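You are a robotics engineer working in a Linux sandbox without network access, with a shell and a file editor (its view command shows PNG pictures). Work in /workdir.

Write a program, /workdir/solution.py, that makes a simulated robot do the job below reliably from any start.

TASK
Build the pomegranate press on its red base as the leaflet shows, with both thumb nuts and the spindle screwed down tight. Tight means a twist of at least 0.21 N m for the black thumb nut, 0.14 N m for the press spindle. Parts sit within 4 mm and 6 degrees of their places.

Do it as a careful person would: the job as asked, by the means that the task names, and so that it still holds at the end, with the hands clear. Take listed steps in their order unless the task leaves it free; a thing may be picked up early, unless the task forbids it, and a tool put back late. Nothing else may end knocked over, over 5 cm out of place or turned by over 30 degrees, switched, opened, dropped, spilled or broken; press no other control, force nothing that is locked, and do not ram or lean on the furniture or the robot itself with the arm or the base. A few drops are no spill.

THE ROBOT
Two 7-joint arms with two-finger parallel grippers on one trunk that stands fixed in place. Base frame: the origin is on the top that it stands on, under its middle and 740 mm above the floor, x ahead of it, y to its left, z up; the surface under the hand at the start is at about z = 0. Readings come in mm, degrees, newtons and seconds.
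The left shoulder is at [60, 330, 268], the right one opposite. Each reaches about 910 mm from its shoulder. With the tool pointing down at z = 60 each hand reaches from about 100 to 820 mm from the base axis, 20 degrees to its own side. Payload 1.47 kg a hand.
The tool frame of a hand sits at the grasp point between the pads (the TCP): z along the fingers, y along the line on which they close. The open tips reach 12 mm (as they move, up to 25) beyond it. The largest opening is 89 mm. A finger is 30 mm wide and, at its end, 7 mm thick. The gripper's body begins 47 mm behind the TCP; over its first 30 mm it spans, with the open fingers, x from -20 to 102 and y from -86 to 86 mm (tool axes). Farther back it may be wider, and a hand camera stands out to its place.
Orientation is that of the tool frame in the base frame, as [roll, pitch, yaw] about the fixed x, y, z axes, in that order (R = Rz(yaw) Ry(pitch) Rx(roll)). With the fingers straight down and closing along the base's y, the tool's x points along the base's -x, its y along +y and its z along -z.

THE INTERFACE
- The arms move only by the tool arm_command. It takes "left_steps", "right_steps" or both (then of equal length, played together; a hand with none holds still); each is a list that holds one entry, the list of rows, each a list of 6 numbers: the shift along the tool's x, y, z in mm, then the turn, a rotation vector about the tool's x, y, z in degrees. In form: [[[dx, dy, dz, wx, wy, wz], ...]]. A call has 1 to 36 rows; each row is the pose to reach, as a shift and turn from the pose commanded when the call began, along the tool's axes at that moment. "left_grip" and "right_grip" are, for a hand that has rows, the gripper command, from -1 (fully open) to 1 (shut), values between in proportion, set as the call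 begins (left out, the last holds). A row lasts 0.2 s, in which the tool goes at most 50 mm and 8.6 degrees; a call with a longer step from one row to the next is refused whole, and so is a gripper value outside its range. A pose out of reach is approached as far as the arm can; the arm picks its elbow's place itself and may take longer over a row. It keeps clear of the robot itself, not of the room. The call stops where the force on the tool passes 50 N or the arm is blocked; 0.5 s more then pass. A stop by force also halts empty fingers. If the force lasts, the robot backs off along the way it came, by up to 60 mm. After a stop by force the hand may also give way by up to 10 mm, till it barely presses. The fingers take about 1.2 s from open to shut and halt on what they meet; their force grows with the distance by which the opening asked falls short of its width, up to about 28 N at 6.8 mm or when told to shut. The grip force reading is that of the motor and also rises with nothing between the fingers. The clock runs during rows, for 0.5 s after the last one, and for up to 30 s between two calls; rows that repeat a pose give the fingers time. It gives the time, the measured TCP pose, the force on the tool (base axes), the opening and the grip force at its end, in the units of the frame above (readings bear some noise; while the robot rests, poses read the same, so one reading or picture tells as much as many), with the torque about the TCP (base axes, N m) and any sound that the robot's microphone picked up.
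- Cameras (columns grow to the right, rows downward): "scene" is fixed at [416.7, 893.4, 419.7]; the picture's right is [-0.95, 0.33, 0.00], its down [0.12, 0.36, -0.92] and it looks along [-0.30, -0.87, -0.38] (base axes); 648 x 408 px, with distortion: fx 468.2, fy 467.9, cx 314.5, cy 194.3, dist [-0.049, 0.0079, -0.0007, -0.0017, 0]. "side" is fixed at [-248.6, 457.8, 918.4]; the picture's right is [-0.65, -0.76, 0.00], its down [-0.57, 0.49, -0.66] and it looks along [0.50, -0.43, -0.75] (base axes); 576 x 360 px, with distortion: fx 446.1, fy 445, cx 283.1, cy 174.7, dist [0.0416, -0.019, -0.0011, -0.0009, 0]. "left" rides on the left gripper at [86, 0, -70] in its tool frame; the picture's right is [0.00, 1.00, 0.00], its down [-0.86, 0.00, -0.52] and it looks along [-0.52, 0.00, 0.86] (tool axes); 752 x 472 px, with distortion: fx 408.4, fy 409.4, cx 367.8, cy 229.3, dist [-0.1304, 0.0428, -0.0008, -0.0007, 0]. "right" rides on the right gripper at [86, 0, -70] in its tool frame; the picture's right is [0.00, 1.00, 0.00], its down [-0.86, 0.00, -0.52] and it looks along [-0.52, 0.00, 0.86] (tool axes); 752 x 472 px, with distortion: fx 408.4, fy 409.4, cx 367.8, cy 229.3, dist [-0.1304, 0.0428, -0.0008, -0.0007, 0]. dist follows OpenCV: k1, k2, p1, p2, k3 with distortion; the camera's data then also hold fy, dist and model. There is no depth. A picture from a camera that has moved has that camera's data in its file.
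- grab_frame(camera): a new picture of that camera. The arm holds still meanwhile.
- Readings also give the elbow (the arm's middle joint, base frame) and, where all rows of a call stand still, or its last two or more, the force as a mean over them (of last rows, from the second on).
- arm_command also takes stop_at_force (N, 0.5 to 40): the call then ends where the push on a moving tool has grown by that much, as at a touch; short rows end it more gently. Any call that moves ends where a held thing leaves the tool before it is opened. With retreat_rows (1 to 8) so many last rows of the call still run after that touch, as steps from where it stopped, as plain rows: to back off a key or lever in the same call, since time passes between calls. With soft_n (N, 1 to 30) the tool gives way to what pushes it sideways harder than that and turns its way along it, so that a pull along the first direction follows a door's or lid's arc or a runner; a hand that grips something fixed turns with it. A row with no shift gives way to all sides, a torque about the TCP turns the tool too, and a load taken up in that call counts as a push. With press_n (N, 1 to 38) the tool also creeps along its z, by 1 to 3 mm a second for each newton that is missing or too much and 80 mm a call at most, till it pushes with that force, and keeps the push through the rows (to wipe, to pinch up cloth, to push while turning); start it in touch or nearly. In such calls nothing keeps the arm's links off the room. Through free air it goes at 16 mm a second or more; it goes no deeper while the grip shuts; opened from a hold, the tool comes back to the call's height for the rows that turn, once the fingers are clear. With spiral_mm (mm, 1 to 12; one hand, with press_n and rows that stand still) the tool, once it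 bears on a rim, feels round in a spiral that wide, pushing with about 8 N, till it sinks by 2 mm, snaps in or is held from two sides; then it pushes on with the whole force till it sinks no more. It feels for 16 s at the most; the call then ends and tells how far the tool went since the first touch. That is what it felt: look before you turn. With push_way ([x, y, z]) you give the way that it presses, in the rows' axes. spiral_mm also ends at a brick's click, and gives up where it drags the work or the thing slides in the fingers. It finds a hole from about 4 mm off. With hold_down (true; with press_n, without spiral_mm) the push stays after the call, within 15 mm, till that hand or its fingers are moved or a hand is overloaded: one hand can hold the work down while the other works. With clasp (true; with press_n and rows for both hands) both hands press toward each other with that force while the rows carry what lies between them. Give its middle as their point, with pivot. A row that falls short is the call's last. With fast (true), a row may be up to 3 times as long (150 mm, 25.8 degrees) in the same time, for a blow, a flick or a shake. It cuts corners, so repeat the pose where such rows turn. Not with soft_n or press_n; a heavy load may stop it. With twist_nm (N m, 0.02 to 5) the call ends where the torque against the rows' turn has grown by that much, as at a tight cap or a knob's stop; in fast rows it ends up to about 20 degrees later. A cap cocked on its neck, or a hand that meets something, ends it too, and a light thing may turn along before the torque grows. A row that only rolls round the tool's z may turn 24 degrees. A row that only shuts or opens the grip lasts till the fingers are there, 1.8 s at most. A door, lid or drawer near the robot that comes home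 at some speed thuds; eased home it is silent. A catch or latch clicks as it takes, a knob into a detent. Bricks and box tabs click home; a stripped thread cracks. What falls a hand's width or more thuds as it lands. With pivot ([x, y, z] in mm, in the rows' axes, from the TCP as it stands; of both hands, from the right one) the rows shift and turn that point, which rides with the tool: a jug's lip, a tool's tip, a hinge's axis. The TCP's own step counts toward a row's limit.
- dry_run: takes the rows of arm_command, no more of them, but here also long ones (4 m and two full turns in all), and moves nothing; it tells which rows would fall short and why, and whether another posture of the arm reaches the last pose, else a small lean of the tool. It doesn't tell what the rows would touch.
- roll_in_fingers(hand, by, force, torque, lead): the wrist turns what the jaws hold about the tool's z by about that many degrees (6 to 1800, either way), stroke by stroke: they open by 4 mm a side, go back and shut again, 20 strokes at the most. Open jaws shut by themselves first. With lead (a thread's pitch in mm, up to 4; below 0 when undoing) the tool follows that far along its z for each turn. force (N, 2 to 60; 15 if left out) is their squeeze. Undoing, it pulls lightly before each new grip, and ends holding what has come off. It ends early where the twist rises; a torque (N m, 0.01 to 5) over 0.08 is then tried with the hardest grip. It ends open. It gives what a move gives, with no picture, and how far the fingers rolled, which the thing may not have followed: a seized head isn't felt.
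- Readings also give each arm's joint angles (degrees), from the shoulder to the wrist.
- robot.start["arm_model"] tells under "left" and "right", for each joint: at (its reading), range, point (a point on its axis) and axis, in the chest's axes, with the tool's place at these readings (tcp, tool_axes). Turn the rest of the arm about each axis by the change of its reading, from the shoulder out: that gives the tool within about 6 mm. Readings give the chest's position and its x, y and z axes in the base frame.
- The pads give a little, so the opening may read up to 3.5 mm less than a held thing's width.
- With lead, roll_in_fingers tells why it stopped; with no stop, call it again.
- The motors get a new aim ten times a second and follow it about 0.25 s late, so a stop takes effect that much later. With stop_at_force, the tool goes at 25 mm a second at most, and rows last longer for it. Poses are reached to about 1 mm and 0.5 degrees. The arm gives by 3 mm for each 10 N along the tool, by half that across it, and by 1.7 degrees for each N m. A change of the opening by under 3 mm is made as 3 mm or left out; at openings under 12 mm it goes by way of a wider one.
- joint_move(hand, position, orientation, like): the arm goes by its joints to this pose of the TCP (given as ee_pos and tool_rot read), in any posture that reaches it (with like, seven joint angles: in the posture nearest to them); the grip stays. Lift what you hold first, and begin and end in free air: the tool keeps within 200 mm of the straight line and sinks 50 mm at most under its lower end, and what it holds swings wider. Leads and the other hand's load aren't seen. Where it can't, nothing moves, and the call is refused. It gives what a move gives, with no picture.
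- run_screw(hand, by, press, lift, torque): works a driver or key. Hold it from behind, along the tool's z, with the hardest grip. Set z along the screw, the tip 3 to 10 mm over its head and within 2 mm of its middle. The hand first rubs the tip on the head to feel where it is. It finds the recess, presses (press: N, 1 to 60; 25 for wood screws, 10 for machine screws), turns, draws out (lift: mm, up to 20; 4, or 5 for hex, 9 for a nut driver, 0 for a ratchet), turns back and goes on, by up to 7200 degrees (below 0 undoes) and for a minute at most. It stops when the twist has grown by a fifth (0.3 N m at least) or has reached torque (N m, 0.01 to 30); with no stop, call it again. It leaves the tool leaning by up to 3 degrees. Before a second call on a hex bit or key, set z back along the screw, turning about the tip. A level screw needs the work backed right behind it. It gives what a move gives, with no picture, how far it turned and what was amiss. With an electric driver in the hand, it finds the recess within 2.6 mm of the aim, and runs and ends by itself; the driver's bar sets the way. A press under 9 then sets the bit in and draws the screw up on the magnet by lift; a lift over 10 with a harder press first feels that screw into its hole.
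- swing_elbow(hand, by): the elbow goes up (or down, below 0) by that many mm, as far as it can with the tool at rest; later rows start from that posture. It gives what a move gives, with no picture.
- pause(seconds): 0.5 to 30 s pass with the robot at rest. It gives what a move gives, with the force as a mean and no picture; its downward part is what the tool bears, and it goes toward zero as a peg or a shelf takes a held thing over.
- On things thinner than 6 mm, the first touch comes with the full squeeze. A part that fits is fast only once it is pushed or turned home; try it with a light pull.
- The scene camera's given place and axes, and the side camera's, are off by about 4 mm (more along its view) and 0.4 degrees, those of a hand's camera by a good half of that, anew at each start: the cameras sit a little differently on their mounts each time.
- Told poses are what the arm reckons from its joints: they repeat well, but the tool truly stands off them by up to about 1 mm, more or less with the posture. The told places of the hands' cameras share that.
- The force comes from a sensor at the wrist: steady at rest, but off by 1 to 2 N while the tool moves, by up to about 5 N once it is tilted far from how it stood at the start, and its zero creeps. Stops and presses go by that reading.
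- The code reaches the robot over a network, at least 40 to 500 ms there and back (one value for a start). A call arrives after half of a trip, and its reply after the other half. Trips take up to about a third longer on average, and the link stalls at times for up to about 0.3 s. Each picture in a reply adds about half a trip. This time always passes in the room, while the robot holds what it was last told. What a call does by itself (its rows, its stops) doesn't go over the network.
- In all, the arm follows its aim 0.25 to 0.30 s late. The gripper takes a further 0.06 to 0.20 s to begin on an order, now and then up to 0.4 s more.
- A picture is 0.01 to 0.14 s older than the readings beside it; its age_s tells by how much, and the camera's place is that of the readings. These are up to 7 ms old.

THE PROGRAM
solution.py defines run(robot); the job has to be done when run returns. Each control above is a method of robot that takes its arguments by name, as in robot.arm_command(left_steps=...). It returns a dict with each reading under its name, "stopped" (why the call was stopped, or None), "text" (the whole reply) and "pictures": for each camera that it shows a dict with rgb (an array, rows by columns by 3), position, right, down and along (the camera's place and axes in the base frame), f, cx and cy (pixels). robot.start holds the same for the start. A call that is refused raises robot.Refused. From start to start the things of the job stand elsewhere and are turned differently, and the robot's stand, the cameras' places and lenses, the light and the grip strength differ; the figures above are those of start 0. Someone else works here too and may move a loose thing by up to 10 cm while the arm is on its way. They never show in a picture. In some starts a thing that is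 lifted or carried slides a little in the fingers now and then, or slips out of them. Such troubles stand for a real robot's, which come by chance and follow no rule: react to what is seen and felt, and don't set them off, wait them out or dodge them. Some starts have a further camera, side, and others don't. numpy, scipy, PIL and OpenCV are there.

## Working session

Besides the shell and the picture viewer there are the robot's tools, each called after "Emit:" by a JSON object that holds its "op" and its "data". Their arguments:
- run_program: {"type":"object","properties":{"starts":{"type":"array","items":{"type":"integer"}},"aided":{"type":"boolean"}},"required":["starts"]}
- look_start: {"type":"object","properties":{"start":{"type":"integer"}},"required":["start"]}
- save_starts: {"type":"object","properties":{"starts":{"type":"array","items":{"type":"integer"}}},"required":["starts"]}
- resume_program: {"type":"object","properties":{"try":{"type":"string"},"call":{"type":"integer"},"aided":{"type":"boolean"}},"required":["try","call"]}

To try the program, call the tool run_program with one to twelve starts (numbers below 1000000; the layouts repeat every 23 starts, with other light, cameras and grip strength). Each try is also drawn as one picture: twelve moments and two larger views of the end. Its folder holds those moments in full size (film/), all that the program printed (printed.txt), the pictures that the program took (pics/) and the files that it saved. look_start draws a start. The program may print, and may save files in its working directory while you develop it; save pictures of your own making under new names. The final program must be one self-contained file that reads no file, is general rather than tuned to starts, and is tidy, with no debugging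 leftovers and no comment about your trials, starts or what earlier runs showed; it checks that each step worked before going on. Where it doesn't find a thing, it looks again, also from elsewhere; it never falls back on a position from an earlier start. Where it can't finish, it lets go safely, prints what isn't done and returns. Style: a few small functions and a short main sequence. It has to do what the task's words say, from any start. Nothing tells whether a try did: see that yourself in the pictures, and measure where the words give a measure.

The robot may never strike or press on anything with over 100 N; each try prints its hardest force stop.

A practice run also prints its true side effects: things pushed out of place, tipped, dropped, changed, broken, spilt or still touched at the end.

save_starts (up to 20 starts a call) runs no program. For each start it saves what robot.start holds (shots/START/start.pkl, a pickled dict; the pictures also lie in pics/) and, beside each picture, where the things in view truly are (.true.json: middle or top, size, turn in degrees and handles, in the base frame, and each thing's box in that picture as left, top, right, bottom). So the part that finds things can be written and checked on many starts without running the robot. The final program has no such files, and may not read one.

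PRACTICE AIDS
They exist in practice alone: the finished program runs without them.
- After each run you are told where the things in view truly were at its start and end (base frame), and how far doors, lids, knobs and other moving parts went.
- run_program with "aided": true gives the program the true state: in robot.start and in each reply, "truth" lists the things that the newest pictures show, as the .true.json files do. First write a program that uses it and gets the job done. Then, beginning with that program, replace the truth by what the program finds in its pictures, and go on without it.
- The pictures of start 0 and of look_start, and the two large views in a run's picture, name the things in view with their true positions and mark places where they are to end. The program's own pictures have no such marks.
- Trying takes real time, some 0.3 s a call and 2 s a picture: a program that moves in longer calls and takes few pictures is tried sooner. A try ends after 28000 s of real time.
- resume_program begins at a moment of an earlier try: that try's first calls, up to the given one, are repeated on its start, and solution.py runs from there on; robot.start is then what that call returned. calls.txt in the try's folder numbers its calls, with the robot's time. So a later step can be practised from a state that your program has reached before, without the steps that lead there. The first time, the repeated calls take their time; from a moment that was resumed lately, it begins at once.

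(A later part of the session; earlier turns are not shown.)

View /workdir/runs/015_start0/film.png

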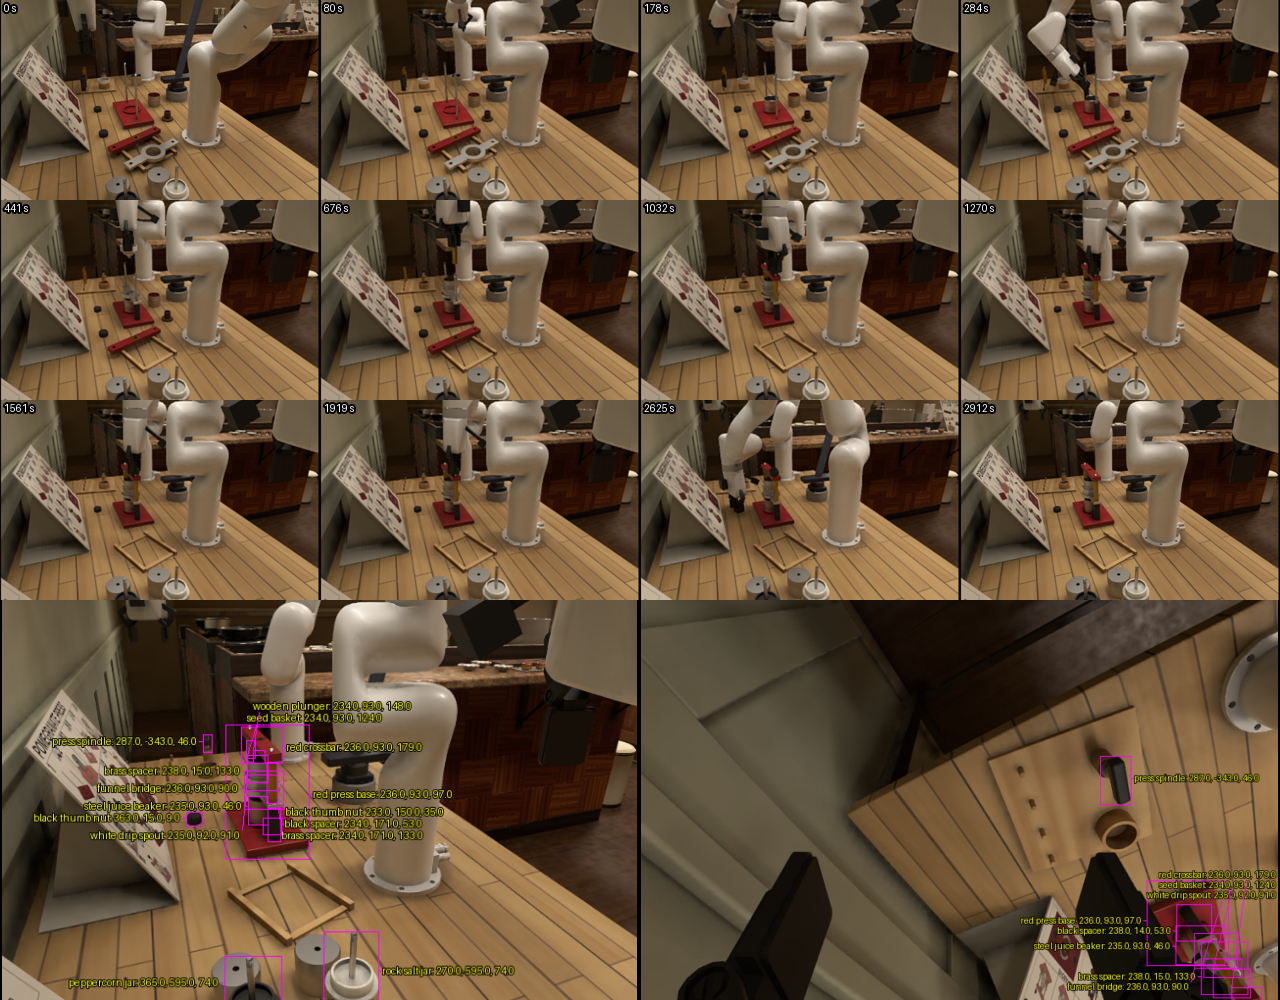

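```bash
cd /workdir && T=runs/015_start0/trace.txt; sed -n 692,790p $T | cut -c1-250; ls -la --time-style=full-iso runs/015_start0 | head -20; ls runs/015_start0/pics | wc -l; tail -1 $T
```

```text
==  thumb nut right grasp yaw 170 lean 0 goal yaw 300
  jump use<inspect t=929.6 l [164.9 715.8 330.1] 165.1 w 88.8 F [-1.1, -0.1, -0.3] M [0.02, -0.14, 0.01] [-75, -15, 0, 116, 0, 80, -90] 
  jump inspect<run t=934.6 r [239.4  92.9 299.6] 1.5 w 88.8 F [1.6, -0.6, 0.4] M [0.09, 0.24, -0.02] [54, -1, 9, 106, 7, 79, -120] 
  look 128 inspect<run [239.8  92.6 299.6]
    fit check_press<inspect base q=0.82 [239.5  92.5  -1. ] yaw -88.7 tilt 0.6 moved [ 0.2 -0.3  0.2] [ 0.2 -0.  -0.1] true-> [-2.6  0.4  2.5] tilt 0 yaw -89.0
  jump take<run t=938.1 r [362.7 210.2 279. ] -10.0 w 88.8 F [1.6, -0.5, -0.6] M [0.08, 0.22, -0.02] [59, 31, 3, 67, -2, 83, -108] 
  grip<take t=939.7 r [362.9 210.6 279.3] -10.0 w 53.6 F [0.8, -0.6, 0.2] M [0.09, 0.13, -0.01] [59, 31, 3, 67, -2, 83, -108] 
  take<run t=948.1 r [362.6 210.   85.9] -10.0 w 53.6 F [1.2, -0.6, 0.3] M [0.09, 0.19, -0.01] [59, 37, 3, 88, -2, 54, -108] 
  look 129 take<run [362.6 210.   86.2]
    fit take<run thumb nut q=0.69 [363.6 209.6  -1.1] yaw 180.0 tilt 0.0 moved [ 1.  -0.7 -0. ] [ 0. -0.  0.] true-> [-1.6  0.4  1.4] tilt 0 yaw 151.0
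  take<run t=951.8 r [363.  209.9  53.6] -10.0 w 53.6 F [0.9, -0.9, 0.3] M [0.13, 0.14, -0.01] [58, 40, 3, 89, -3, 51, -108] 
  look 130 take<run [363.1 210.   53.9]
    fit take<run thumb nut q=0.69 [363.4 209.9  -1. ] yaw 180.0 tilt 0.0 moved [-0.1  0.2  0.1] [ 0. -0.  0.] true-> [-1.4  0.1  1.3] tilt 0 yaw 151.0
  take<run t=955.2 r [363.2 210.3  27.9] -9.9 w 53.6 F [0.8, -0.6, 0.2] M [0.1, 0.13, -0.01] [58, 43, 3, 90, -3, 48, -108] 
  look 131 take<run [363.7 209.6  27.9]
    fit take<run thumb nut q=0.67 [363.5 209.7  -1.1] yaw 180.0 tilt 0.0 moved [ 0.  -0.2 -0.1] [ 0. -0.  0.] true-> [-1.5  0.3  1.4] tilt 0 yaw 151.0
  take<run t=957.8 r [363.7 209.7  28.9] -10.0 w 53.6 F [1.0, -0.9, 0.2] M [0.14, 0.15, -0.01] [58, 43, 3, 90, -3, 48, -108] 
  grip<take t=959.3 r [363.6 209.6  28.6] -10.0 w 29.2 F [1.2, -0.7, 0.2] M [0.11, 0.17, -0.01] [58, 43, 3, 90, -3, 48, -108] 
  lift<run t=960.9 r [363.5 209.5  63.8] -10.0 w 29.2 F [0.7, -1.0, 0.1] M [0.15, 0.11, -0.01] [58, 39, 4, 89, -3, 52, -108] 
  lift<run t=962.6 r [363.8 209.9  93.7] -10.0 w 29.2 F [1.3, -0.7, 0.3] M [0.11, 0.19, -0.01] [59, 37, 2, 88, -2, 56, -108] 
  lift<run t=964.4 r [364.6 209.7 259.8] -10.0 w 29.2 F [0.7, -0.6, 0.5] M [0.08, 0.11, -0.01] [58, 30, 4, 70, -2, 79, -108] 
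  look 132 measure<lift [364.5 209.7 259.5]
    fit measure<lift thumb nut q=0.67 [364.1 209.6 229.8] yaw -180.0 tilt 0.5 moved [-0.3 -0.  -0. ] [ 0.1 -0.4 -0. ] true-> [-1.2  0.3  1.5] tilt 0 yaw 151.0
  swing<carry t=968.3 r [236.9 170.7 259.4] 21.2 w 29.2 F [1.2, -0.7, -0.1] M [0.11, 0.19, -0.01] [59, 11, 13, 98, -3, 71, -129] 
  swing<carry t=969.3 r [236.8 171.  260.3] 21.2 w 29.2 F [0.9, -0.4, 0.0] M [0.06, 0.13, -0.01] [59, 11, 13, 99, -3, 70, -128] 
  look 133 measure<align [237.2 170.6 259.7]
    fit measure<align thumb nut q=0.78 [237.3 170.5 230. ] yaw -148.8 tilt 0.5 moved [-0.1 -0.   0. ] [ 0.1 -0.1  0. ] true-> [-1.2  0.5  1.3] tilt 1 yaw -178.0
    fit check_press<align base q=0.79 [240.3  92.2  -1.2] yaw -88.8 tilt 0.6 moved [ 0.8 -0.3 -0.2] [ 0.  -0.  -0.1] true-> [-3.3  0.7  2.7] tilt 0 yaw -89.0
  align<insert t=973.5 r [235.9 170.2 232.5] 21.2 w 29.2 F [0.9, -0.7, 0.1] M [0.11, 0.14, 0.0] [59, 11, 13, 103, -4, 66, -128] 
  look 134 measure<align [235.9 170.2 232.8]
    fit measure<align thumb nut q=0.68 [236.1 170.1 203.1] yaw -148.8 tilt 0.7 moved [ 0.1  0.  -0. ] [ 0.1  0.2 -0. ] true-> [-1.  -0.2  1.2] tilt 1 yaw -178.0
    fit check_press<align base q=0.66 [238.4  92.3  -1.6] yaw -89.0 tilt 0.6 moved [-1.9  0.1 -0.4] [-0.  -0.  -0.2] true-> [-1.4  0.6  3.1] tilt 0 yaw -89.0
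  align<insert t=976.8 r [234.9 170.4 231.6] 21.2 w 29.2 F [0.9, -0.1, 0.0] M [0.01, 0.14, -0.01] [59, 11, 13, 103, -4, 66, -128] 
  look 135 measure<align [235.  170.3 231.7]
    fit measure<align thumb nut q=0.67 [235.2 170.2 202. ] yaw -148.8 tilt 0.7 moved [ 0. -0. -0.] [ 0.  -0.1  0. ] true-> [-1.1 -0.2  1.4] tilt 1 yaw -178.0
    fit check_press<align base q=0.71 [238.3  92.1  -2.1] yaw -89.2 tilt 0.6 moved [-0.1 -0.2 -0.5] [-0.  -0.  -0.2] true-> [-1.3  0.8  3.6] tilt 0 yaw -89.0
  align<insert t=979.8 r [235.1 170.3 231.6] 20.7 w 29.2 F [1.0, -0.4, 0.2] M [0.07, 0.16, 0.0] [59, 11, 13, 103, -4, 66, -127] 
  look 136 measure<align [235.  170.3 231.6]
    fit measure<align thumb nut q=0.69 [235.  170.1 202.1] yaw -149.3 tilt 0.6 moved [-0.3 -0.1  0.2] [ 0.  -0.2  0. ] true-> [-0.9 -0.2  1.2] tilt 1 yaw -178.0
    fit check_press<align base q=0.77 [238.1  92.1  -2.3] yaw -89.3 tilt 0.6 moved [-0.1  0.  -0.2] [-0.  -0.  -0.1] true-> [-1.2  0.7  3.8] tilt 0 yaw -89.0
  align<insert t=982.8 r [235.1 170.8 230. ] 20.7 w 29.2 F [0.9, -0.5, 0.1] M [0.08, 0.13, 0.0] [59, 11, 13, 104, -4, 65, -127] 
  look 137 measure<align [235.1 170.9 230.4]
    fit measure<align thumb nut q=0.66 [235.4 171.  200.8] yaw -149.3 tilt 0.9 moved [ 0.2  0.1 -0.2] [ 0.1  0.2 -0. ] true-> [-1.2 -0.   1.6] tilt 1 yaw -178.0
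    fit check_press<align base q=0.82 [238.1  92.3  -2.7] yaw -89.3 tilt 0.6 moved [-0.   0.3 -0.4] [-0. -0.  0.] true-> [-1.2  0.4  4.2] tilt 0 yaw -89.0
  align<insert t=985.8 r [235.2 170.9 231.6] 20.7 w 29.2 F [0.9, -0.5, 0.0] M [0.07, 0.15, -0.01] [59, 12, 13, 103, -3, 66, -128] 
  lower<seat t=987.3 r [235.7 170.5 222.1] 20.7 w 29.2 F [1.3, -1.0, 0.8] M [0.1, 0.16, -0.02] [58, 12, 13, 104, -3, 64, -128] stopped in row 1 (right hand): the force on the tool changed by as much as was asked; the commanded pose now lies on the ro
    lower seat<insert to 189.3 level 192.5 False
  turn_about_part<start_thread t=989.7 r [235.5 170.1 221.8] -36.0 w 29.2 F [1.1, -6.5, 4.6] M [0.09, 0.11, -0.01] [62, 12, 10, 104, -3, 65, -71] OUT OF REACH
  start_thread<insert t=990.6 r [235.4 170.  221.8] -36.1 w 29.2 F [1.4, -5.7, 3.0] M [0.16, 0.08, -0.04] [62, 12, 10, 104, -3, 65, -71] 
  start_thread<insert t=992.2 r [235.4 170.  221.8] -36.1 w 29.2 F [1.8, -4.4, -0.2] M [0.25, 0.03, -0.03] [62, 12, 10, 104, -3, 64, -71] 
  turn_about_part<start_thread t=994.5 r [235.2 170.4 223. ] 20.9 w 29.2 F [3.2, -1.0, 0.0] M [0.07, 0.09, -0.01] [56, 12, 16, 104, -4, 64, -128] 
  insert<run t=995.7 r [234.2 170.4 233.6] 20.9 w 29.2 F [0.5, -0.6, 0.1] M [0.08, 0.09, -0.01] [56, 11, 16, 103, -3, 65, -128] 
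  look 138 measure<align [234.4 170.4 233.9]
    fit measure<align thumb nut q=0.69 [234.4 170.6 204.2] yaw -149.1 tilt 0.5 moved [ 0.   0.  -0.1] [ 0.  -0.9  0. ] true-> [-0.4  0.3  1.2] tilt 0 yaw -178.0
    fit check_press<align base q=0.84 [238.2  92.6  -3.7] yaw -89.1 tilt 0.6 moved [ 0.1  0.3 -1. ] [-0.  -0.   0.2] true-> [-1.3  0.1  5.2] tilt 0 yaw -89.0
  align<insert t=998.9 r [235.1 171.9 229.1] 21.0 w 29.2 F [1.0, -0.3, 0.4] M [0.04, 0.16, 0.0] [56, 12, 16, 103, -5, 65, -127] 
  look 139 measure<align [235.2 171.7 229.3]
    fit measure<align thumb nut q=0.65 [235.5 171.7 199.7] yaw -149.1 tilt 0.8 moved [-0.2 -0.1  0.2] [ 0.1 -0.1  0. ] true-> [-0.4  0.3  1.6] tilt 1 yaw -177.0
    fit check_press<align base q=0.84 [238.9  92.7  -5. ] yaw -89.0 tilt 0.6 moved [ 0.7  0.  -1.3] [-0.  -0.   0.2] true-> [-2.   0.   6.6] tilt 0 yaw -89.0
  align<insert t=1002.2 r [235.  170.9 228.1] 20.9 w 29.2 F [0.8, -0.7, 0.0] M [0.1, 0.13, 0.0] [56, 11, 16, 104, -5, 64, -127] 
  look 140 measure<align [235.  171.  228.3]
    fit measure<align thumb nut q=0.67 [235.3 171.1 198.8] yaw -149.1 tilt 0.6 moved [-0.1 -0.1  0.1] [ 0.  -0.1  0. ] true-> [-1.2 -0.2  1.6] tilt 1 yaw -177.0
    fit check_press<align base q=0.84 [239.1  93.2  -5.3] yaw -88.9 tilt 0.6 moved [ 0.2  0.5 -0.3] [-0. -0.  0.] true-> [-2.2 -0.5  6.8] tilt 0 yaw -89.0
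  align<insert t=1005.4 r [235.  171.8 228.1] 20.9 w 29.2 F [0.8, -0.8, -0.3] M [0.12, 0.12, 0.0] [56, 11, 16, 104, -5, 64, -127] 
  look 141 measure<align [235.  171.8 228.2]
    fit measure<align thumb nut q=0.66 [235.2 171.9 198.8] yaw -149.1 tilt 0.6 moved [-0.1 -0.1  0.1] [ 0.1 -0.1  0. ] true-> [-0.1  0.1  0.5] tilt 1 yaw -177.0
    fit check_press<align base q=0.83 [238.9  93.1  -5.5] yaw -88.9 tilt 0.6 moved [-0.2 -0.1 -0.1] [-0.  0.  0.] true-> [-2.  -0.4  7. ] tilt 0 yaw -89.0
  align<insert t=1008.4 r [236.2 171.5 228.2] 21.4 w 29.2 F [0.6, -0.5, -0.1] M [0.08, 0.09, -0.01] [56, 11, 16, 104, -5, 64, -127] 
  look 142 measure<align [236.1 171.5 228.2]
    fit measure<align thumb nut q=0.66 [236.3 171.6 198.8] yaw -148.6 tilt 0.7 moved [-0.  0.  0.] [ 0.1  0.  -0. ] true-> [-1.2  0.4  0.5] tilt 1 yaw -177.0
    fit check_press<align base q=0.84 [239.   93.1  -5.2] yaw -88.9 tilt 0.6 moved [0.1 0.  0.2] [ 0.  0. -0.] true-> [-2.1 -0.4  6.7] tilt 0 yaw -89.0
  align<insert t=1011.6 r [234.8 171.7 227.1] 20.9 w 29.2 F [0.8, -0.7, 0.3] M [0.11, 0.12, -0.01] [56, 11, 16, 105, -5, 63, -127] 
  lower<seat t=1012.9 r [235.8 170.6 222.2] 20.8 w 28.8 F [2.8, -1.2, 0.8] M [0.11, 0.11, 0.0] [56, 11, 16, 105, -5, 62, -127] stopped in row 1 (right hand): the force on the tool changed by as much as was asked; the commanded pose now lies on the ro
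    lower seat<insert to 189.3 level 192.8 False
  turn_about_part<start_thread t=1015.3 r [235.8 169.8 221.9] -35.1 w 28.8 F [1.4, -6.2, 4.5] M [0.07, 0.06, 0.02] [60, 12, 13, 103, -5, 65, -70] OUT OF REACH
  start_thread<insert t=1016.2 r [235.8 169.8 221.9] -35.2 w 28.8 F [0.6, -8.3, 3.7] M [0.23, 0.0, 0.01] [60, 12, 13, 103, -5, 65, -70] 
  start_thread<insert t=1017.8 r [235.8 169.8 221.9] -35.2 w 28.8 F [1.2, -7.7, 1.9] M [0.13, 0.07, -0.01] [60, 12, 13, 103, -5, 65, -70] 
  turn_about_part<start_thread t=1020.2 r [235.9 170.9 222.7] 21.3 w 28.8 F [2.6, -3.2, -0.3] M [0.13, 0.05, 0.0] [54, 11, 19, 105, -5, 63, -127] 
  insert<run t=1021.4 r [235.1 171.4 233.3] 21.2 w 28.8 F [0.8, -0.8, -0.4] M [0.12, 0.12, -0.01] [54, 11, 19, 104, -5, 64, -127] 
  look 143 measure<align [234.8 171.6 233.3]
    fit measure<align thumb nut q=0.66 [234.2 171.5 203.7] yaw -148.8 tilt 0.6 moved [-0.7 -0.3 -0.2] [-0.3 -1.   0. ] true-> [-0.3  0.4  1.7] tilt 0 yaw -174.0
    fit check_press<align base q=0.84 [239.   93.2  -5.5] yaw -88.9 tilt 0.6 moved [-0.   0.1 -0.2] [-0.  0.  0.] true-> [-2.1 -0.5  7. ] tilt 0 yaw -89.0
  align<insert t=1024.6 r [235.8 171.5 228.1] 21.3 w 28.8 F [0.6, -0.9, -0.2] M [0.13, 0.1, 0.0] [54, 11, 19, 105, -6, 63, -126] 
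  look 144 measure<align [235.9 171.4 228.2]
    fit measure<align thumb nut q=0.67 [235.7 171.4 198.7] yaw -148.7 tilt 0.5 moved [-0.1 -0.1  0.1] [-0.  -0.1  0. ] true-> [-0.6  0.6  0.7] tilt 1 yaw -174.0
    fit check_press<align base q=0.85 [239.4  93.3  -5.3] yaw -88.8 tilt 0.6 moved [0.4 0.1 0.2] [-0. -0.  0.] true-> [-2.5 -0.6  6.8] tilt 0 yaw -89.0
  align<insert t=1027.6 r [236.  172.6 227.9] 20.7 w 28.8 F [0.8, -1.0, 0.2] M [0.14, 0.12, 0.0] [54, 11, 19, 105, -6, 63, -126] 
  look 145 measure<align [236.  172.5 227.9]
    fit measure<align thumb nut q=0.66 [235.8 172.5 198.4] yaw -149.2 tilt 0.5 moved [-0.1 -0.   0. ] [-0.  -0.1  0. ] true-> [-0.7  0.5  0.9] tilt 1 yaw -174.0
    fit check_press<align base q=0.85 [240.6  93.7  -7.1] yaw -89.1 tilt 0.6 moved [ 1.2  0.4 -1.9] [-0.  -0.  -0.3] true-> [-3.7 -1.   8.6] tilt 0 yaw -89.0
  align<insert t=1031.0 r [238.  171.8 225.6] 20.7 w 28.8 F [0.7, -1.0, 0.1] M [0.14, 0.11, 0.0] [54, 11, 19, 105, -6, 63, -126] 
  look 146 measure<align [237.8 171.9 225.9]
    fit measure<align thumb nut q=0.68 [237.5 171.8 196.5] yaw -149.2 tilt 0.5 moved [-0.  -0.   0.1] [-0.  0. -0.] true-> [-0.4  0.2  0.9] tilt 1 yaw -174.0
    fit check_press<align base q=0.85 [240.9  94.   -8.7] yaw -88.9 tilt 0.5 moved [ 0.3  0.4 -1.5] [-0.  -0.   0.2] true-> [-4.1 -1.4 10.2] tilt 0 yaw -89.0
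  align<insert t=1033.9 r [238.2 173.1 224.9] 21.3 w 28.8 F [0.8, -0.7, -0.1] M [0.11, 0.12, 0.0] [54, 11, 19, 105, -6, 63, -126] 
  look 147 measure<align [238.2 173.  224.9]
    fit measure<align thumb nut q=0.64 [238.  173.  195.4] yaw -148.7 tilt 0.4 moved [ 0.1  0.1 -0.1] [-0. -0.  0.] true-> [-0.9  0.   0.9] tilt 1 yaw -174.0
    fit check_press<align base q=0.85 [241.2  94.3  -9.1] yaw -88.8 tilt 0.5 moved [ 0.2  0.3 -0.4] [-0.  -0.   0.1] true-> [-4.3 -1.6 10.6] tilt 0 yaw -89.0
  lower<seat t=1037.2 r [238.2 173.1 223.3] 21.3 w 28.8 F [0.8, -1.2, 0.6] M [0.14, 0.14, 0.0] [54, 11, 19, 105, -6, 62, -126] stopped in row 1 (right hand): the force on the tool changed by as much as was asked; the commanded pose now lies on the ro
total 215900
drwxr-xr-x  4 agent agent      4096 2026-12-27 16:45:00.185133293 +0000 .
drwxr-xr-x 22 agent agent      4096 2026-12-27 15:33:06.604984628 +0000 ..
-rw-r--r--  1 agent agent     57192 1970-01-01 00:00:00.000000000 +0000 calls.txt
drwxr-xr-x  2 agent agent      4096 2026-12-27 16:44:59.661133275 +0000 film
-rw-r--r--  1 agent agent   1588466 1970-01-01 00:00:00.000000000 +0000 film.png
-rw-r--r--  1 agent agent 218993151 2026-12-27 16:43:26.573130067 +0000 log.pkl
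drwxr-xr-x  2 agent agent     20480 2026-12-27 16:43:01.555311140 +0000 pics
-rw-r--r--  1 agent agent       493 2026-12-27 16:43:26.217130055 +0000 printed.txt
-rw-r--r--  1 agent agent     51168 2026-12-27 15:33:06.612011491 +0000 solution.py
-rw-r--r--  1 agent agent    345181 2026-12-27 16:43:26.573130067 +0000 trace.txt
418
cpu 198.015045117
```

```bash
cd /workdir && ls -l --time-style=full-iso runs/015_start0/pics/*.png | awk '{print $7, $9}' | awk 'NR%12==1'; grep -c . runs/015_start0/calls.txt; awk '{print $4}' runs/015_start0/calls.txt | sort | uniq -c
```

```text
00:00:00.000000000 runs/015_start0/pics/000_left.png
00:00:00.000000000 runs/015_start0/pics/040_right.png
00:00:00.000000000 runs/015_start0/pics/100_right.png
00:00:00.000000000 runs/015_start0/pics/162_right.png
00:00:00.000000000 runs/015_start0/pics/2167_left.png
00:00:00.000000000 runs/015_start0/pics/2209_right.png
00:00:00.000000000 runs/015_start0/pics/2254_left.png
00:00:00.000000000 runs/015_start0/pics/2305_left.png
00:00:00.000000000 runs/015_start0/pics/2354_right.png
00:00:00.000000000 runs/015_start0/pics/257_right.png
00:00:00.000000000 runs/015_start0/pics/310_right.png
00:00:00.000000000 runs/015_start0/pics/368_left.png
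00:00:00.000000000 runs/015_start0/pics/423_right.png
00:00:00.000000000 runs/015_start0/pics/475_right.png
00:00:00.000000000 runs/015_start0/pics/522_right.png
00:00:00.000000000 runs/015_start0/pics/575_left.png
00:00:00.000000000 runs/015_start0/pics/627_right.png
00:00:00.000000000 runs/015_start0/pics/681_right.png
2325
   1827 arm_command
    205 grab_frame
     88 joint_move
    205 pause
```

```bash
cd /workdir && T=runs/015_start0/trace.txt; sed -n 790,860p $T | grep -v "fit \|look" | cut -c1-200; sed -n 60,220p dev/aided3.py; for d in runs/0*; do echo $d $(stat -c %y $d/solution.py | cut -c12-19) $(stat -c %y $d/printed.txt| cut -c12-19) $(tail -1 $d/calls.txt); done
```

```text
  lower<seat t=1037.2 r [238.2 173.1 223.3] 21.3 w 28.8 F [0.8, -1.2, 0.6] M [0.14, 0.14, 0.0] [54, 11, 19, 105, -6, 62, -126] stopped in row 1 (right hand): the force on the tool changed by as much a
    lower seat<insert to 189.3 level 193.8 False
  turn_about_part<start_thread t=1039.6 r [238.2 172.7 223.3] -34.9 w 28.8 F [0.6, -1.5, 4.1] M [0.08, 0.17, 0.0] [58, 13, 15, 102, -7, 66, -70] OUT OF REACH
  start_thread<insert t=1040.5 r [238.2 172.8 223.3] -34.9 w 28.8 F [1.0, -1.2, 2.8] M [0.12, 0.16, 0.0] [58, 13, 15, 102, -7, 66, -70] 
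  start_thread<insert t=1042.3 r [238.2 172.7 224.2] -34.8 w 28.8 F [0.7, -0.6, 0.0] M [0.09, 0.1, -0.01] [58, 13, 15, 102, -7, 66, -70] 
  turn_about_part<start_thread t=1044.7 r [237.6 173.4 224.6] 21.5 w 28.8 F [0.5, -0.8, -0.4] M [0.12, 0.08, 0.0] [52, 11, 21, 105, -7, 63, -126] 
  insert<run t=1045.8 r [238.1 172.7 233. ] 21.4 w 28.8 F [1.0, -0.8, -0.1] M [0.12, 0.15, 0.0] [51, 11, 21, 104, -6, 64, -126] 
  align<insert t=1048.8 r [237.3 173.4 224.4] 21.4 w 28.8 F [0.9, -0.6, 0.5] M [0.09, 0.14, 0.01] [52, 11, 21, 105, -7, 62, -126] 
  align<insert t=1051.7 r [237.3 172.4 223.3] 20.9 w 28.8 F [0.8, -0.8, 0.4] M [0.14, 0.13, 0.0] [52, 11, 21, 105, -7, 62, -125] 
  align<insert t=1054.7 r [237.9 173.4 224.6] 20.9 w 28.8 F [0.8, -0.7, -0.1] M [0.11, 0.12, 0.0] [52, 12, 21, 105, -7, 63, -125] 
  align<insert t=1057.7 r [238.  173.1 223.4] 21.4 w 28.8 F [0.6, -0.8, 0.4] M [0.1, 0.12, 0.0] [52, 12, 21, 105, -7, 62, -126] 
  lower<seat t=1061.2 r [238.1 173.4 223.4] 21.4 w 28.8 F [0.6, -0.6, 0.7] M [0.05, 0.1, 0.0] [52, 12, 22, 105, -7, 62, -126] stopped in row 1 (right hand): the force on the tool changed by as much as
    lower seat<insert to 189.3 level 193.9 False
  turn_about_part<start_thread t=1063.5 r [238.1 172.9 223.3] -33.0 w 28.8 F [0.8, -1.6, 3.6] M [0.1, 0.13, -0.01] [56, 13, 17, 102, -8, 66, -71] OUT OF REACH
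  start_thread<insert t=1064.5 r [238.1 173.  223.3] -33.0 w 28.8 F [1.3, -1.6, 3.8] M [0.11, 0.2, 0.0] [56, 13, 17, 102, -8, 66, -71] 
  start_thread<insert t=1066.1 r [238.1 173.1 223.3] -32.9 w 28.8 F [0.8, -1.1, 2.6] M [0.07, 0.1, -0.01] [56, 13, 18, 102, -8, 66, -71] OUT OF REACH
  start_thread<insert t=1068.3 r [237.7 172.3 223.5] -33.5 w 28.8 F [0.8, -0.4, 0.8] M [0.06, 0.13, -0.01] [120, 21, -56, 102, 15, 68, -86] 
  screw_down<run t=1069.2 r [237.8 172.4 223.5] -33.4 w 28.8 F [0.7, -0.7, 0.2] M [0.09, 0.13, -0.01] [120, 20, -56, 102, 15, 68, -86] OUT OF REACH
  wrench<screw_down t=1070.2 r [237.9 172.4 223.5] -33.4 w 28.8 F [0.7, -0.5, 0.1] M [0.07, 0.12, -0.01] [120, 20, -56, 102, 15, 68, -86] OUT OF REACH
  wrench<screw_down t=1071.1 r [237.9 172.4 223.5] -33.4 w 28.8 F [0.8, -0.3, 0.3] M [0.04, 0.14, -0.01] [120, 20, -56, 102, 15, 68, -86] OUT OF REACH
  wrench<screw_down t=1072.0 r [237.9 172.4 223.5] -33.4 w 28.8 F [0.8, -0.6, 0.1] M [0.08, 0.13, -0.01] [120, 20, -56, 102, 15, 68, -86] OUT OF REACH
  wrench<screw_down t=1073.0 r [237.9 172.4 223.5] -33.4 w 28.8 F [0.9, -0.6, 0.4] M [0.09, 0.14, -0.01] [120, 20, -56, 102, 15, 68, -86] OUT OF REACH
  screw_down<run t=1074.0 r [237.9 172.4 223.5] -33.4 w 28.8 F [0.8, -0.6, 0.2] M [0.09, 0.11, 0.0] [120, 20, -56, 102, 15, 68, -86] OUT OF REACH
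  wrench<screw_down t=1074.9 r [237.9 172.4 223.5] -33.4 w 28.8 F [1.0, -0.3, 0.3] M [0.06, 0.15, -0.01] [120, 20, -56, 102, 15, 68, -86] OUT OF REACH
  wrench<screw_down t=1075.9 r [237.9 172.4 223.5] -33.4 w 28.8 F [0.9, -0.5, 0.0] M [0.08, 0.13, -0.01] [120, 20, -56, 102, 15, 68, -86] OUT OF REACH
  wrench<screw_down t=1076.8 r [237.9 172.4 223.5] -33.4 w 28.8 F [0.7, -0.5, 0.3] M [0.09, 0.11, -0.01] [120, 20, -56, 102, 15, 68, -86] OUT OF REACH
  wrench<screw_down t=1077.8 r [237.9 172.4 223.5] -33.4 w 28.8 F [0.8, -0.6, 0.2] M [0.1, 0.12, -0.01] [120, 20, -56, 102, 15, 68, -86] OUT OF REACH
  screw_down<run t=1078.7 r [237.9 172.4 223.5] -33.4 w 28.8 F [0.6, -0.6, 0.3] M [0.1, 0.1, 0.0] [120, 20, -56, 102, 15, 68, -86] OUT OF REACH
  wrench<screw_down t=1079.6 r [237.9 172.4 223.5] -33.4 w 28.8 F [0.8, -0.5, 0.2] M [0.08, 0.12, -0.01] [120, 20, -56, 102, 15, 68, -86] OUT OF REACH
  wrench<screw_down t=1080.6 r [237.9 172.4 223.5] -33.4 w 28.8 F [0.9, -0.5, 0.2] M [0.09, 0.14, -0.01] [120, 20, -56, 102, 15, 68, -86] OUT OF REACH
  wrench<screw_down t=1081.5 r [237.9 172.4 223.5] -33.4 w 28.8 F [0.7, -0.5, 0.4] M [0.08, 0.11, -0.01] [120, 20, -56, 102, 15, 68, -86] OUT OF REACH
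  wrench<screw_down t=1082.5 r [237.9 172.4 223.5] -33.4 w 28.8 F [0.6, -0.8, 0.4] M [0.12, 0.1, 0.0] [120, 20, -56, 102, 15, 68, -86] OUT OF REACH
  screw_down<run t=1083.4 r [237.9 172.4 223.5] -33.4 w 28.8 F [0.7, -0.5, 0.1] M [0.08, 0.11, -0.01] [120, 20, -56, 102, 15, 68, -86] OUT OF REACH
  wrench<screw_down t=1084.3 r [237.9 172.4 223.5] -33.4 w 28.8 F [0.7, -0.4, 0.1] M [0.06, 0.12, -0.01] [120, 20, -56, 102, 15, 68, -86] OUT OF REACH
  wrench<screw_down t=1085.3 r [237.9 172.4 223.5] -33.4 w 28.8 F [0.7, -0.7, 0.3] M [0.1, 0.11, 0.0] [120, 20, -56, 102, 15, 68, -86] OUT OF REACH
  wrench<screw_down t=1086.2 r [237.9 172.4 223.5] -33.4 w 28.8 F [0.6, -0.7, 0.2] M [0.11, 0.1, 0.0] [120, 20, -56, 102, 15, 68, -86] OUT OF REACH
  wrench<screw_down t=1087.1 r [237.9 172.4 223.5] -33.4 w 28.8 F [0.7, -0.5, 0.0] M [0.09, 0.11, -0.01] [120, 20, -56, 102, 15, 68, -86] OUT OF REACH
  screw_down<run t=1088.1 r [237.9 172.4 223.5] -33.4 w 28.8 F [0.9, -0.6, 0.1] M [0.09, 0.14, -0.01] [120, 20, -56, 102, 15, 68, -86] OUT OF REACH
  wrench<screw_down t=1089.0 r [237.9 172.4 223.5] -33.4 w 28.8 F [0.6, -0.6, 0.3] M [0.09, 0.09, 0.0] [120, 20, -56, 102, 15, 68, -86] OUT OF REACH
  wrench<screw_down t=1089.9 r [237.9 172.4 223.5] -33.4 w 28.8 F [0.9, -0.6, 0.2] M [0.09, 0.14, -0.01] [120, 20, -56, 102, 15, 68, -86] OUT OF REACH
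  wrench<screw_down t=1090.9 r [237.9 172.4 223.5] -33.4 w 28.8 F [0.7, -0.6, 0.3] M [0.09, 0.11, -0.01] [120, 20, -56, 102, 15, 68, -86] OUT OF REACH
  wrench<screw_down t=1091.8 r [237.9 172.4 223.5] -33.4 w 28.8 F [0.5, -0.9, 0.4] M [0.13, 0.08, 0.0] [120, 20, -56, 102, 15, 68, -86] OUT OF REACH
  screw_down<run t=1092.8 r [237.9 172.4 223.5] -33.4 w 28.8 F [0.8, -0.8, 0.2] M [0.12, 0.13, 0.0] [120, 20, -56, 102, 15, 68, -86] OUT OF REACH
  wrench<screw_down t=1093.7 r [237.9 172.4 223.5] -33.4 w 28.8 F [0.6, -0.6, 0.1] M [0.09, 0.09, 0.0] [120, 20, -56, 102, 15, 68, -86] OUT OF REACH
  wrench<screw_down t=1094.7 r [237.9 172.4 223.5] -33.4 w 28.8 F [0.7, -0.4, 0.2] M [0.06, 0.11, -0.01] [120, 20, -56, 102, 15, 68, -86] OUT OF REACH
  wrench<screw_down t=1095.6 r [237.9 172.4 223.5] -33.4 w 28.8 F [0.7, -0.5, 0.1] M [0.08, 0.1, 0.0] [120, 20, -56, 102, 15, 68, -86] OUT OF REACH
  wrench<screw_down t=1096.6 r [237.9 172.4 223.5] -33.4 w 28.8 F [0.7, -0.6, 0.1] M [0.1, 0.11, 0.0] [120, 20, -56, 102, 15, 68, -86] OUT OF REACH
  screw_down<run t=1097.5 r [237.9 172.4 223.5] -33.4 w 28.8 F [0.8, -0.7, 0.1] M [0.11, 0.11, -0.01] [120, 20, -56, 102, 15, 68, -86] OUT OF REACH
  wrench<screw_down t=1098.5 r [237.9 172.4 223.5] -33.4 w 28.8 F [0.9, -0.5, 0.2] M [0.07, 0.13, -0.01] [120, 20, -56, 102, 15, 68, -86] OUT OF REACH
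  wrench<screw_down t=1099.5 r [237.9 172.4 223.5] -33.4 w 28.8 F [0.6, -0.7, 0.2] M [0.11, 0.08, 0.0] [120, 20, -56, 102, 15, 68, -86] OUT OF REACH
  wrench<screw_down t=1100.4 r [237.9 172.4 223.5] -33.4 w 28.8 F [0.8, -0.7, -0.1] M [0.11, 0.11, 0.0] [120, 20, -56, 102, 15, 68, -86] OUT OF REACH
  wrench<screw_down t=1101.3 r [237.9 172.4 223.5] -33.4 w 28.8 F [0.9, -0.3, 0.0] M [0.05, 0.14, -0.01] [120, 20, -56, 102, 15, 68, -86] OUT OF REACH
  screw_down<run t=1102.3 r [237.9 172.4 223.5] -33.4 w 28.8 F [0.9, -0.5, -0.1] M [0.07, 0.13, -0.01] [120, 20, -56, 102, 15, 68, -86] OUT OF REACH
  wrench<screw_down t=1103.2 r [237.9 172.4 223.5] -33.4 w 28.8 F [1.0, -0.6, -0.1] M [0.09, 0.15, 0.0] [120, 20, -56, 102, 15, 68, -86] OUT OF REACH
  wrench<screw_down t=1104.2 r [237.9 172.4 223.5] -33.4 w 28.8 F [0.9, -0.5, -0.2] M [0.08, 0.13, -0.01] [120, 20, -56, 102, 15, 68, -86] OUT OF REACH
  wrench<screw_down t=1105.2 r [237.9 172.4 223.5] -33.4 w 28.8 F [0.7, -0.6, 0.0] M [0.08, 0.1, 0.0] [120, 20, -56, 102, 15, 68, -86] OUT OF REACH
        q=s.ik(T); q[6]=np.clip(q[6],-170,170); s.parked=False
        s.r=s.robot.joint_move(hand=s.h,position=T[:3,3].tolist(),orientation=Rot.from_matrix(T[:3,:3]).as_euler('xyz',degrees=True).tolist(),like=q.tolist()); s.aim=T; s.show('jump')
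    def follow(s,Ts,tag='move',**kw):
        for i in range(0,len(Ts),36):
            rows=[]
            for T in Ts[i:i+36]:
                D=inv(s.aim)@T; rows.append([*D[:3,3].tolist(),*Rot.from_matrix(D[:3,:3]).as_rotvec(degrees=True).tolist()])
            s.r=s.robot.arm_command(**{s.h+'_steps':[rows]},**kw); s.aim=T; s.show(tag)
            if s.r['stopped'] or 'press_n' in kw or 'soft_n' in kw: s.aim=s.T
            if s.r['stopped']: return False
        return True
    def line(s,T,step=35,**kw):
        D=inv(s.aim)@T; v=Rot.from_matrix(D[:3,:3]).as_rotvec(degrees=True); n=int(max(1,np.ceil(max(np.linalg.norm(D[:3,3])/step,np.linalg.norm(v)/8))))
        Ts=[]
        for k in np.arange(1,n+1)/n:
            E=np.eye(4); E[:3,:3]=Rot.from_rotvec(v*k,degrees=True).as_matrix(); E[:3,3]=D[:3,3]*k; Ts.append(s.aim@E)
        return s.follow(Ts,**kw)
    def rise(s,dz,**kw): return s.line(pose(z=dz)@s.aim,**kw)
    def swing(s,T):
        A=s.aim; (r0,a0),(r1,a1)=s.polar(A),s.polar(T); j=s.q[6]*s.ax[0,2]
        turn=wrap(heading(T)-heading(A)); turn+=360*np.round((a1-a0-turn+j-s.ik(T)[6]*s.ax[0,2])/360)
        n=int(np.ceil(max(abs(turn)/8,np.hypot(np.radians(a1-a0)*max(r0,r1),r1-r0)/35,abs(T[2,3]-A[2,3])/30,1))); Ts=[]
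        for k in np.arange(1,n)/n:
            r,a=r0+k*(r1-r0),np.radians(a0+k*(a1-a0)); E=pose(yaw=k*turn)@A
            E[:3,3]=s.pt[0,0]+r*np.cos(a),s.pt[0,1]+r*np.sin(a),A[2,3]+k*(T[2,3]-A[2,3]); Ts.append(E)
        return s.follow(Ts+[T],'swing')
    def grip(s,w): s.follow([s.aim],'grip',**{s.h+'_grip':float(np.clip(1-2*w/89,-1,1))})
    def shot(s,tag):
        r=s.robot.grab_frame(camera=s.h); LOG.append(dict(tag=tag,hand=s.h,pic=r['pictures'][s.h],pos=s.r[s.h+'_ee_pos'],rpy=s.r[s.h+'_tool_rot'],w=s.w,truth=r.get('truth')))
        return r.get('truth')
    def park(s):
        if s.parked: return
        s.jump(down([165,715,330],165) if s.h=='left' else down([400,-520,330],60)); s.parked=True
def at_height(T,z): return pose(z=z-T[2,3])@T
def run(robot):
    try: main(robot)
    finally: pickle.dump(dict(log=LOG),open('log.pkl','wb')); print(' \n'*1500)
def main(robot):
    L,R=Arm(robot,'left'),Arm(robot,'right'); TR={}
    def note(truth):
        for t in truth:
            l=TR.setdefault(t['name'],[]); two=2 if 'spacer' in t['name'] or 'nut' in t['name'] else 1
            d=[np.linalg.norm(np.subtract(u['centre'],t['centre'])) for u in l]
            if len(l)<two and min(d,default=99)>20: l.append(t)
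            elif min(d)>2 and sum(u['name']==t['name'] for u in truth)<two and two==2 and min(d)>20: print('  ?? new place',t)
            else:
                u=l[int(np.argmin(d))]
                if min(d)>3: print('  !! moved',t['name'],u['centre'],u['yaw'],'->',t['centre'],t['yaw'],t['tilt'])
                u.update(t)
    note(robot.start['truth'])
    def survey(a,ps):
        for x,y,yaw in ps:
            a.jump(down((x,y,300),yaw,25)); note(a.shot('survey'))
    L.park(); survey(R,[(380,-300,90),(230,-200,150),(420,0,130),(220,0,150)]); R.park(); survey(L,[(220,130,180),(420,150,180),(350,370,180)])
    b=TR['red press base'][0]
    lf=TR['leaflet'][0]['centre']
    def Bp(): return pose(*b['centre'][:2],0,yaw=b['yaw'])
    fixed=[post(0,0,58,80),post(35,0,42,115),post(0,0,30,500),post(60,330,60,330),post(60,-330,60,330)]
    fixed+=[np.array([(lf[0]-96+h*.72,y,h+5) for h in range(0,270,15) for y in np.arange(lf[1]-210,lf[1]+220,20)])]
    built=[post(x,0,4,194) for x in (-78,78)]
    loose=[t for n in TR for t in TR[n] if n not in('red press base','leaflet','bar rest','funnel bridge','red crossbar') and 'board' not in n]
    def cloud(): return np.vstack(fixed+[move(Bp(),p) for p in built]+[post(*t['centre'][:2],t['size'][0]/2,t['foot_top_z'][1]) for t in loose])
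    def best(a,Ts,w,P,top,j7=None):
        o=sorted(((min(clearance(T,w,P),20),k) for k,T in enumerate(Ts)),reverse=True); r=(-99,0)
        for c,k in o:
            if c<r[0]: break
            sl=min(a.slack(Ts[k]),a.slack(at_height(Ts[k],top)))
            if sl>0: r=max(r,(c+min(0,sl-15)*.4-(0 if j7 is None else abs(a.ik(Ts[k])[6]*a.ax[0,2]-j7)*.2),k))
        return r
    def job(arms,t,h,w,x,entry,seat,leans=(0,-15,-30),offs=None,extra=None):
        print('==',t['name']); n=t['name']; at=Bp()@pose(x)
        loose[:]=[u for u in loose if u is not t]
        def mine(tag):
            u=[u for u in a.shot(n+' '+tag) if u['name']==n]
            return min(u,key=lambda u:np.linalg.norm(np.subtract(u['centre'],a.T[:3,3]))) if u else None
        def inhand(tag):
            u=mine(tag)
            if u is None: print('  !! not in view',tag); return None
            d=np.array(u['centre'])-move(a.T@inv(G),np.array([0,0,t['size'][2]/2]))
            if np.linalg.norm(d)>2.2 or u['tilt']>1 or a.w<w-5: print('  !! in hand',tag,d,'tilt',u['tilt'],'yaw',u['yaw'],'w',a.w,u['centre'],u['foot_top_z'])
            return d if np.linalg.norm(d)>2.2 else np.zeros(3)
        for attempt in range(4):
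            if t['tilt']>10: print('  !! lying',t); return
            S=pose(*t['centre'][:2],t['foot_top_z'][0],yaw=t['yaw']); wo=min(89,w+24); P=cloud(); top=max(215+h+25-tip(w),255)
            E=at@pose(z=seat); o=[]
            for a in arms:
                if (R if a is L else L).polar(S)[0]<270: continue
                P=np.vstack([cloud(),post(60,-330 if a is L else 330,150,700,180)])
                for lean in leans:
                    Gs=[down((0,0,h),y,lean)@pose(z=10-tip(w)) for y in (offs or range(0,360,10))]
                    for G in ([[g] for g in Gs] if offs else [Gs]):
                        c1,k=best(a,[S@g for g in G],wo,P,top); g=G[k]
                        if c1<-50: continue
                        Ts=[E@pose(yaw=y)@g for y in ((0,180) if offs and 'spindle' not in n else range(0,360,10))]
                        c2,k=best(a,Ts,w+10,P,top,-130 if extra else None); o.append((min(c1,c2+8)-abs(lean)*.1,a,lean,g,Ts[k],c1,c2))
            _,a,lean,G,Tend,c1,c2=max(o,key=lambda e:e[0]); print(' plan',a.h,lean,round(c1,1),round(c2,1))
            (R if a is L else L).park(); T=S@G; up=(T[:3,:3].T@[0,0,-1]).tolist()
            if a.aim[2,3]<270: a.line(at_height(a.aim,280))
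            a.jump(at_height(T,top+20)); a.grip(wo); moved=False
            for tag,dz in (('high',top+20-T[2,3]),('hover',t['size'][2]-h+55),('near',25)):
                a.line(pose(z=dz)@T); tr=a.shot(n+' '+tag); note([u for u in tr if u['centre'][2]<100 or u['name']!=n])
                u=[u for u in tr if u['name']==n and np.linalg.norm(np.subtract(u['centre'][:2],S[:2,3]))<3]
                if not u and tag!='high' or np.linalg.norm(np.subtract(t['centre'][:2],S[:2,3]))>3:
                    print('  !! gone at',tag); moved=True; break
            if moved:
                a.line(at_height(a.aim,300)); a.jump(down((*S[:2,3]+(60,0),300),180,25))
                u=[u for u in a.shot('search') if u['name']==n and u['centre'][2]<100 and all(np.linalg.norm(np.subtract(u['centre'],v['centre']))>5 for v in loose)]
                t.update(min(u,key=lambda u:np.linalg.norm(np.subtract(u['centre'][:2],S[:2,3])))); print('  !! now',t['centre'],t['yaw']); continue
            a.line(T,stop_at_force=6); a.grip(0); inhand('closed')
            ok=a.rise(35,step=10) and a.line(at_height(a.aim,top)); d=inhand('lifted'); zb=Tend[2,3]-E[2,3]
            if ok and a.w>w-5: ok=a.swing(at_height(Tend,top)) and a.line(at_height(Tend,entry+zb+15)); d=inhand('above')
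            if not ok or a.w<w-5:
                print('  !! lost',a.r['text'][-300:]); robot.pause(seconds=3); a.grip(89); p=a.T[:3,3]; a.line(at_height(a.aim,300)); a.jump(down((*p[:2]+(60,0),300),180,25))
                u=[u for u in a.shot('search') if u['name']==n and all(np.linalg.norm(np.subtract(u['centre'],v['centre']))>5 for v in loose)]
                print('  !! fell',u)
                if not u: return
                t.update(min(u,key=lambda u:u['centre'][2])); continue
            break
        Tend=pose(*-d)@Tend; zb-=d[2]
        if d.any(): a.line(at_height(Tend,entry+zb+15))
        ok=a.line(at_height(Tend,entry+zb-8),stop_at_force=5)
        if not ok and a.T[2,3]-zb>entry-4 and 'nut' not in n and seat<entry-6:
            print('  spiral'); a.follow([a.aim]*2,'spiral',press_n=8,spiral_mm=4,push_way=up)
        if 'nut' not in n:
            if a.aim[2,3]>Tend[2,3]+12: a.line(at_height(a.aim,Tend[2,3]+10),step=10)
            a.line(at_height(a.aim,Tend[2,3]-12),stop_at_force=5); inhand('seated')
        print(' bottom at',round(a.T[2,3]-zb,1),'seat',seat)
        if extra: extra(a)
        if 'bridge' in n or 'cross' in n: built.extend(post(x,0,14,seat+t['size'][2],seat) for x in range(-78,79,13))
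        if 'cross' not in n: built.append(post(x,0,w/2,seat+t['size'][2],seat))
        a.grip(max(a.w,w+(5 if 'plunger' in n else 10))); a.rise(30,step=15); a.line(at_height(a.aim,max(290,a.aim[2,3]))); a.grip(89)
        u=mine('done')
        if u: t.update(u); print(' truth',move(inv(at),np.array(u['centre'])),u['yaw'],u['tilt'],u['foot_top_z'])
    def tr(a,n): print(' truth',[(u['centre'],u['yaw'],u['tilt'],u['foot_top_z']) for u in a.shot(n+' turned') if n in u['name'] and u['centre'][2]>100])
    def strokes(a,n,wo,goal,pitch):
        a.follow([a.aim@pose(yaw=10*i) for i in range(1,23)],'start',press_n=4,twist_nm=.2); z=a.T[2,3]
        print(' fast?',not a.rise(3,stop_at_force=3)); a.line(at_height(a.aim,z)); C=a.aim.copy(); turned=0; total=0
        for k in range(22):
            a.grip(wo); zero=a.r[a.h+'_ft_torque'][2]; C=C@pose(z=pitch/2)
            a.follow([a.aim@pose(yaw=-22.5*i) for i in range(1,9)],'back'); a.line(C@pose(yaw=-180)); a.grip(0)
            st=22.5 if k<8 else 5
            ok=a.follow([a.aim@pose(yaw=st*i) for i in range(1,int(180/st)+1)],'turn',twist_nm=.1 if k>=8 else .2)
            if not ok:
                tr(a,n); M=[]
                for i in range(25):
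                    a.follow([a.aim@pose(yaw=3)],'step'); M.append(a.r[a.h+'_ft_torque'][2]-zero)
                    if M[-1]>goal: break
                print(' == stroke',k,'twist',np.round(M,2).tolist()); tr(a,n); a.grip(wo); tr(a,n); return
    def nut(a): strokes(a,'nut',44,.4,1.25)
    def spindle(a): strokes(a,'spindle',70,.32,1.5)
    BL=(0,-6,-12,-18)
    job([R,L],TR['steel juice beaker'][0],36,56,0,30,20)
    for t,r in zip(TR['black spacer'],(-78,78)): job([R],t,54,22,r,194,20,leans=(-38,))
    job([L],TR['funnel bridge'][0],8.6,70,0,194,85,offs=[k+s*a for k in(0,180) for s in(1,-1) for a in (20,25,30,35)],leans=BL)
    job([R,L],TR['white drip spout'][0],41,60,0,95,69)
    job([R,L],TR['seed basket'][0],36,52,0,113,99)
    job([R,L],TR['wooden plunger'][0],33,26,0,149,131)
    for t,r in zip(TR['brass spacer'],(-78,78)): job([R],t,66,16,r,194,94)
    job([L],TR['red crossbar'][0],10,28,0,194,172,offs=[0,180],leans=BL)
    for t,r in zip(TR['black thumb nut'],(-78,78)): job([L,R],t,15,30,r,194,186,extra=nut,leans=(0,))
    job([R],TR['press spindle'][0],62,16,0,186,167,offs=[0,180],extra=spindle,leans=(0,)); R.park()
runs/003_start0 13:06:34 13:06:57 24 24.1 s grab_frame
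runs/004_start7 13:09:50 13:10:16 25 27.5 s dry_run
runs/005_start7 13:14:51 13:15:32 33 54.9 s dry_run
runs/006_start10 13:18:26 13:20:00 92 117.0 s grab_frame
runs/007_start10 13:20:32 13:20:33 146 171.2 s grab_frame
runs/007_start15 13:20:32 13:22:43 146 197.0 s grab_frame
runs/008_start0 13:30:05 13:30:11 1 5.5 s joint_move
runs/009_start0 13:36:24 13:40:30 145 218.8 s grab_frame
runs/010_start0 13:45:47 13:57:41 323 755.1 s joint_move
runs/011_start0 13:59:16 14:12:47 490 719.6 s joint_move
runs/012_start0 14:16:33 14:34:19 607 947.7 s joint_move
runs/012_start1 14:16:33 14:33:52 620 877.6 s joint_move
runs/013_start12 14:38:51 14:58:54 580 998.4 s joint_move
runs/013_start2 14:38:52 14:58:18 584 1040.7 s joint_move
runs/013_start3 14:39:07 14:53:45 579 829.1 s joint_move
runs/013_start5 14:38:50 15:04:01 775 1593.6 s joint_move
runs/013_start7 14:38:52 14:58:59 721 1300.0 s joint_move
runs/013_start9 14:39:06 14:56:17 665 1045.0 s joint_move
runs/014_start0 15:32:24 15:32:34 4 11.8 s grab_frame
runs/015_start0 15:33:06 16:43:26 2325 2912.2 s joint_move
```

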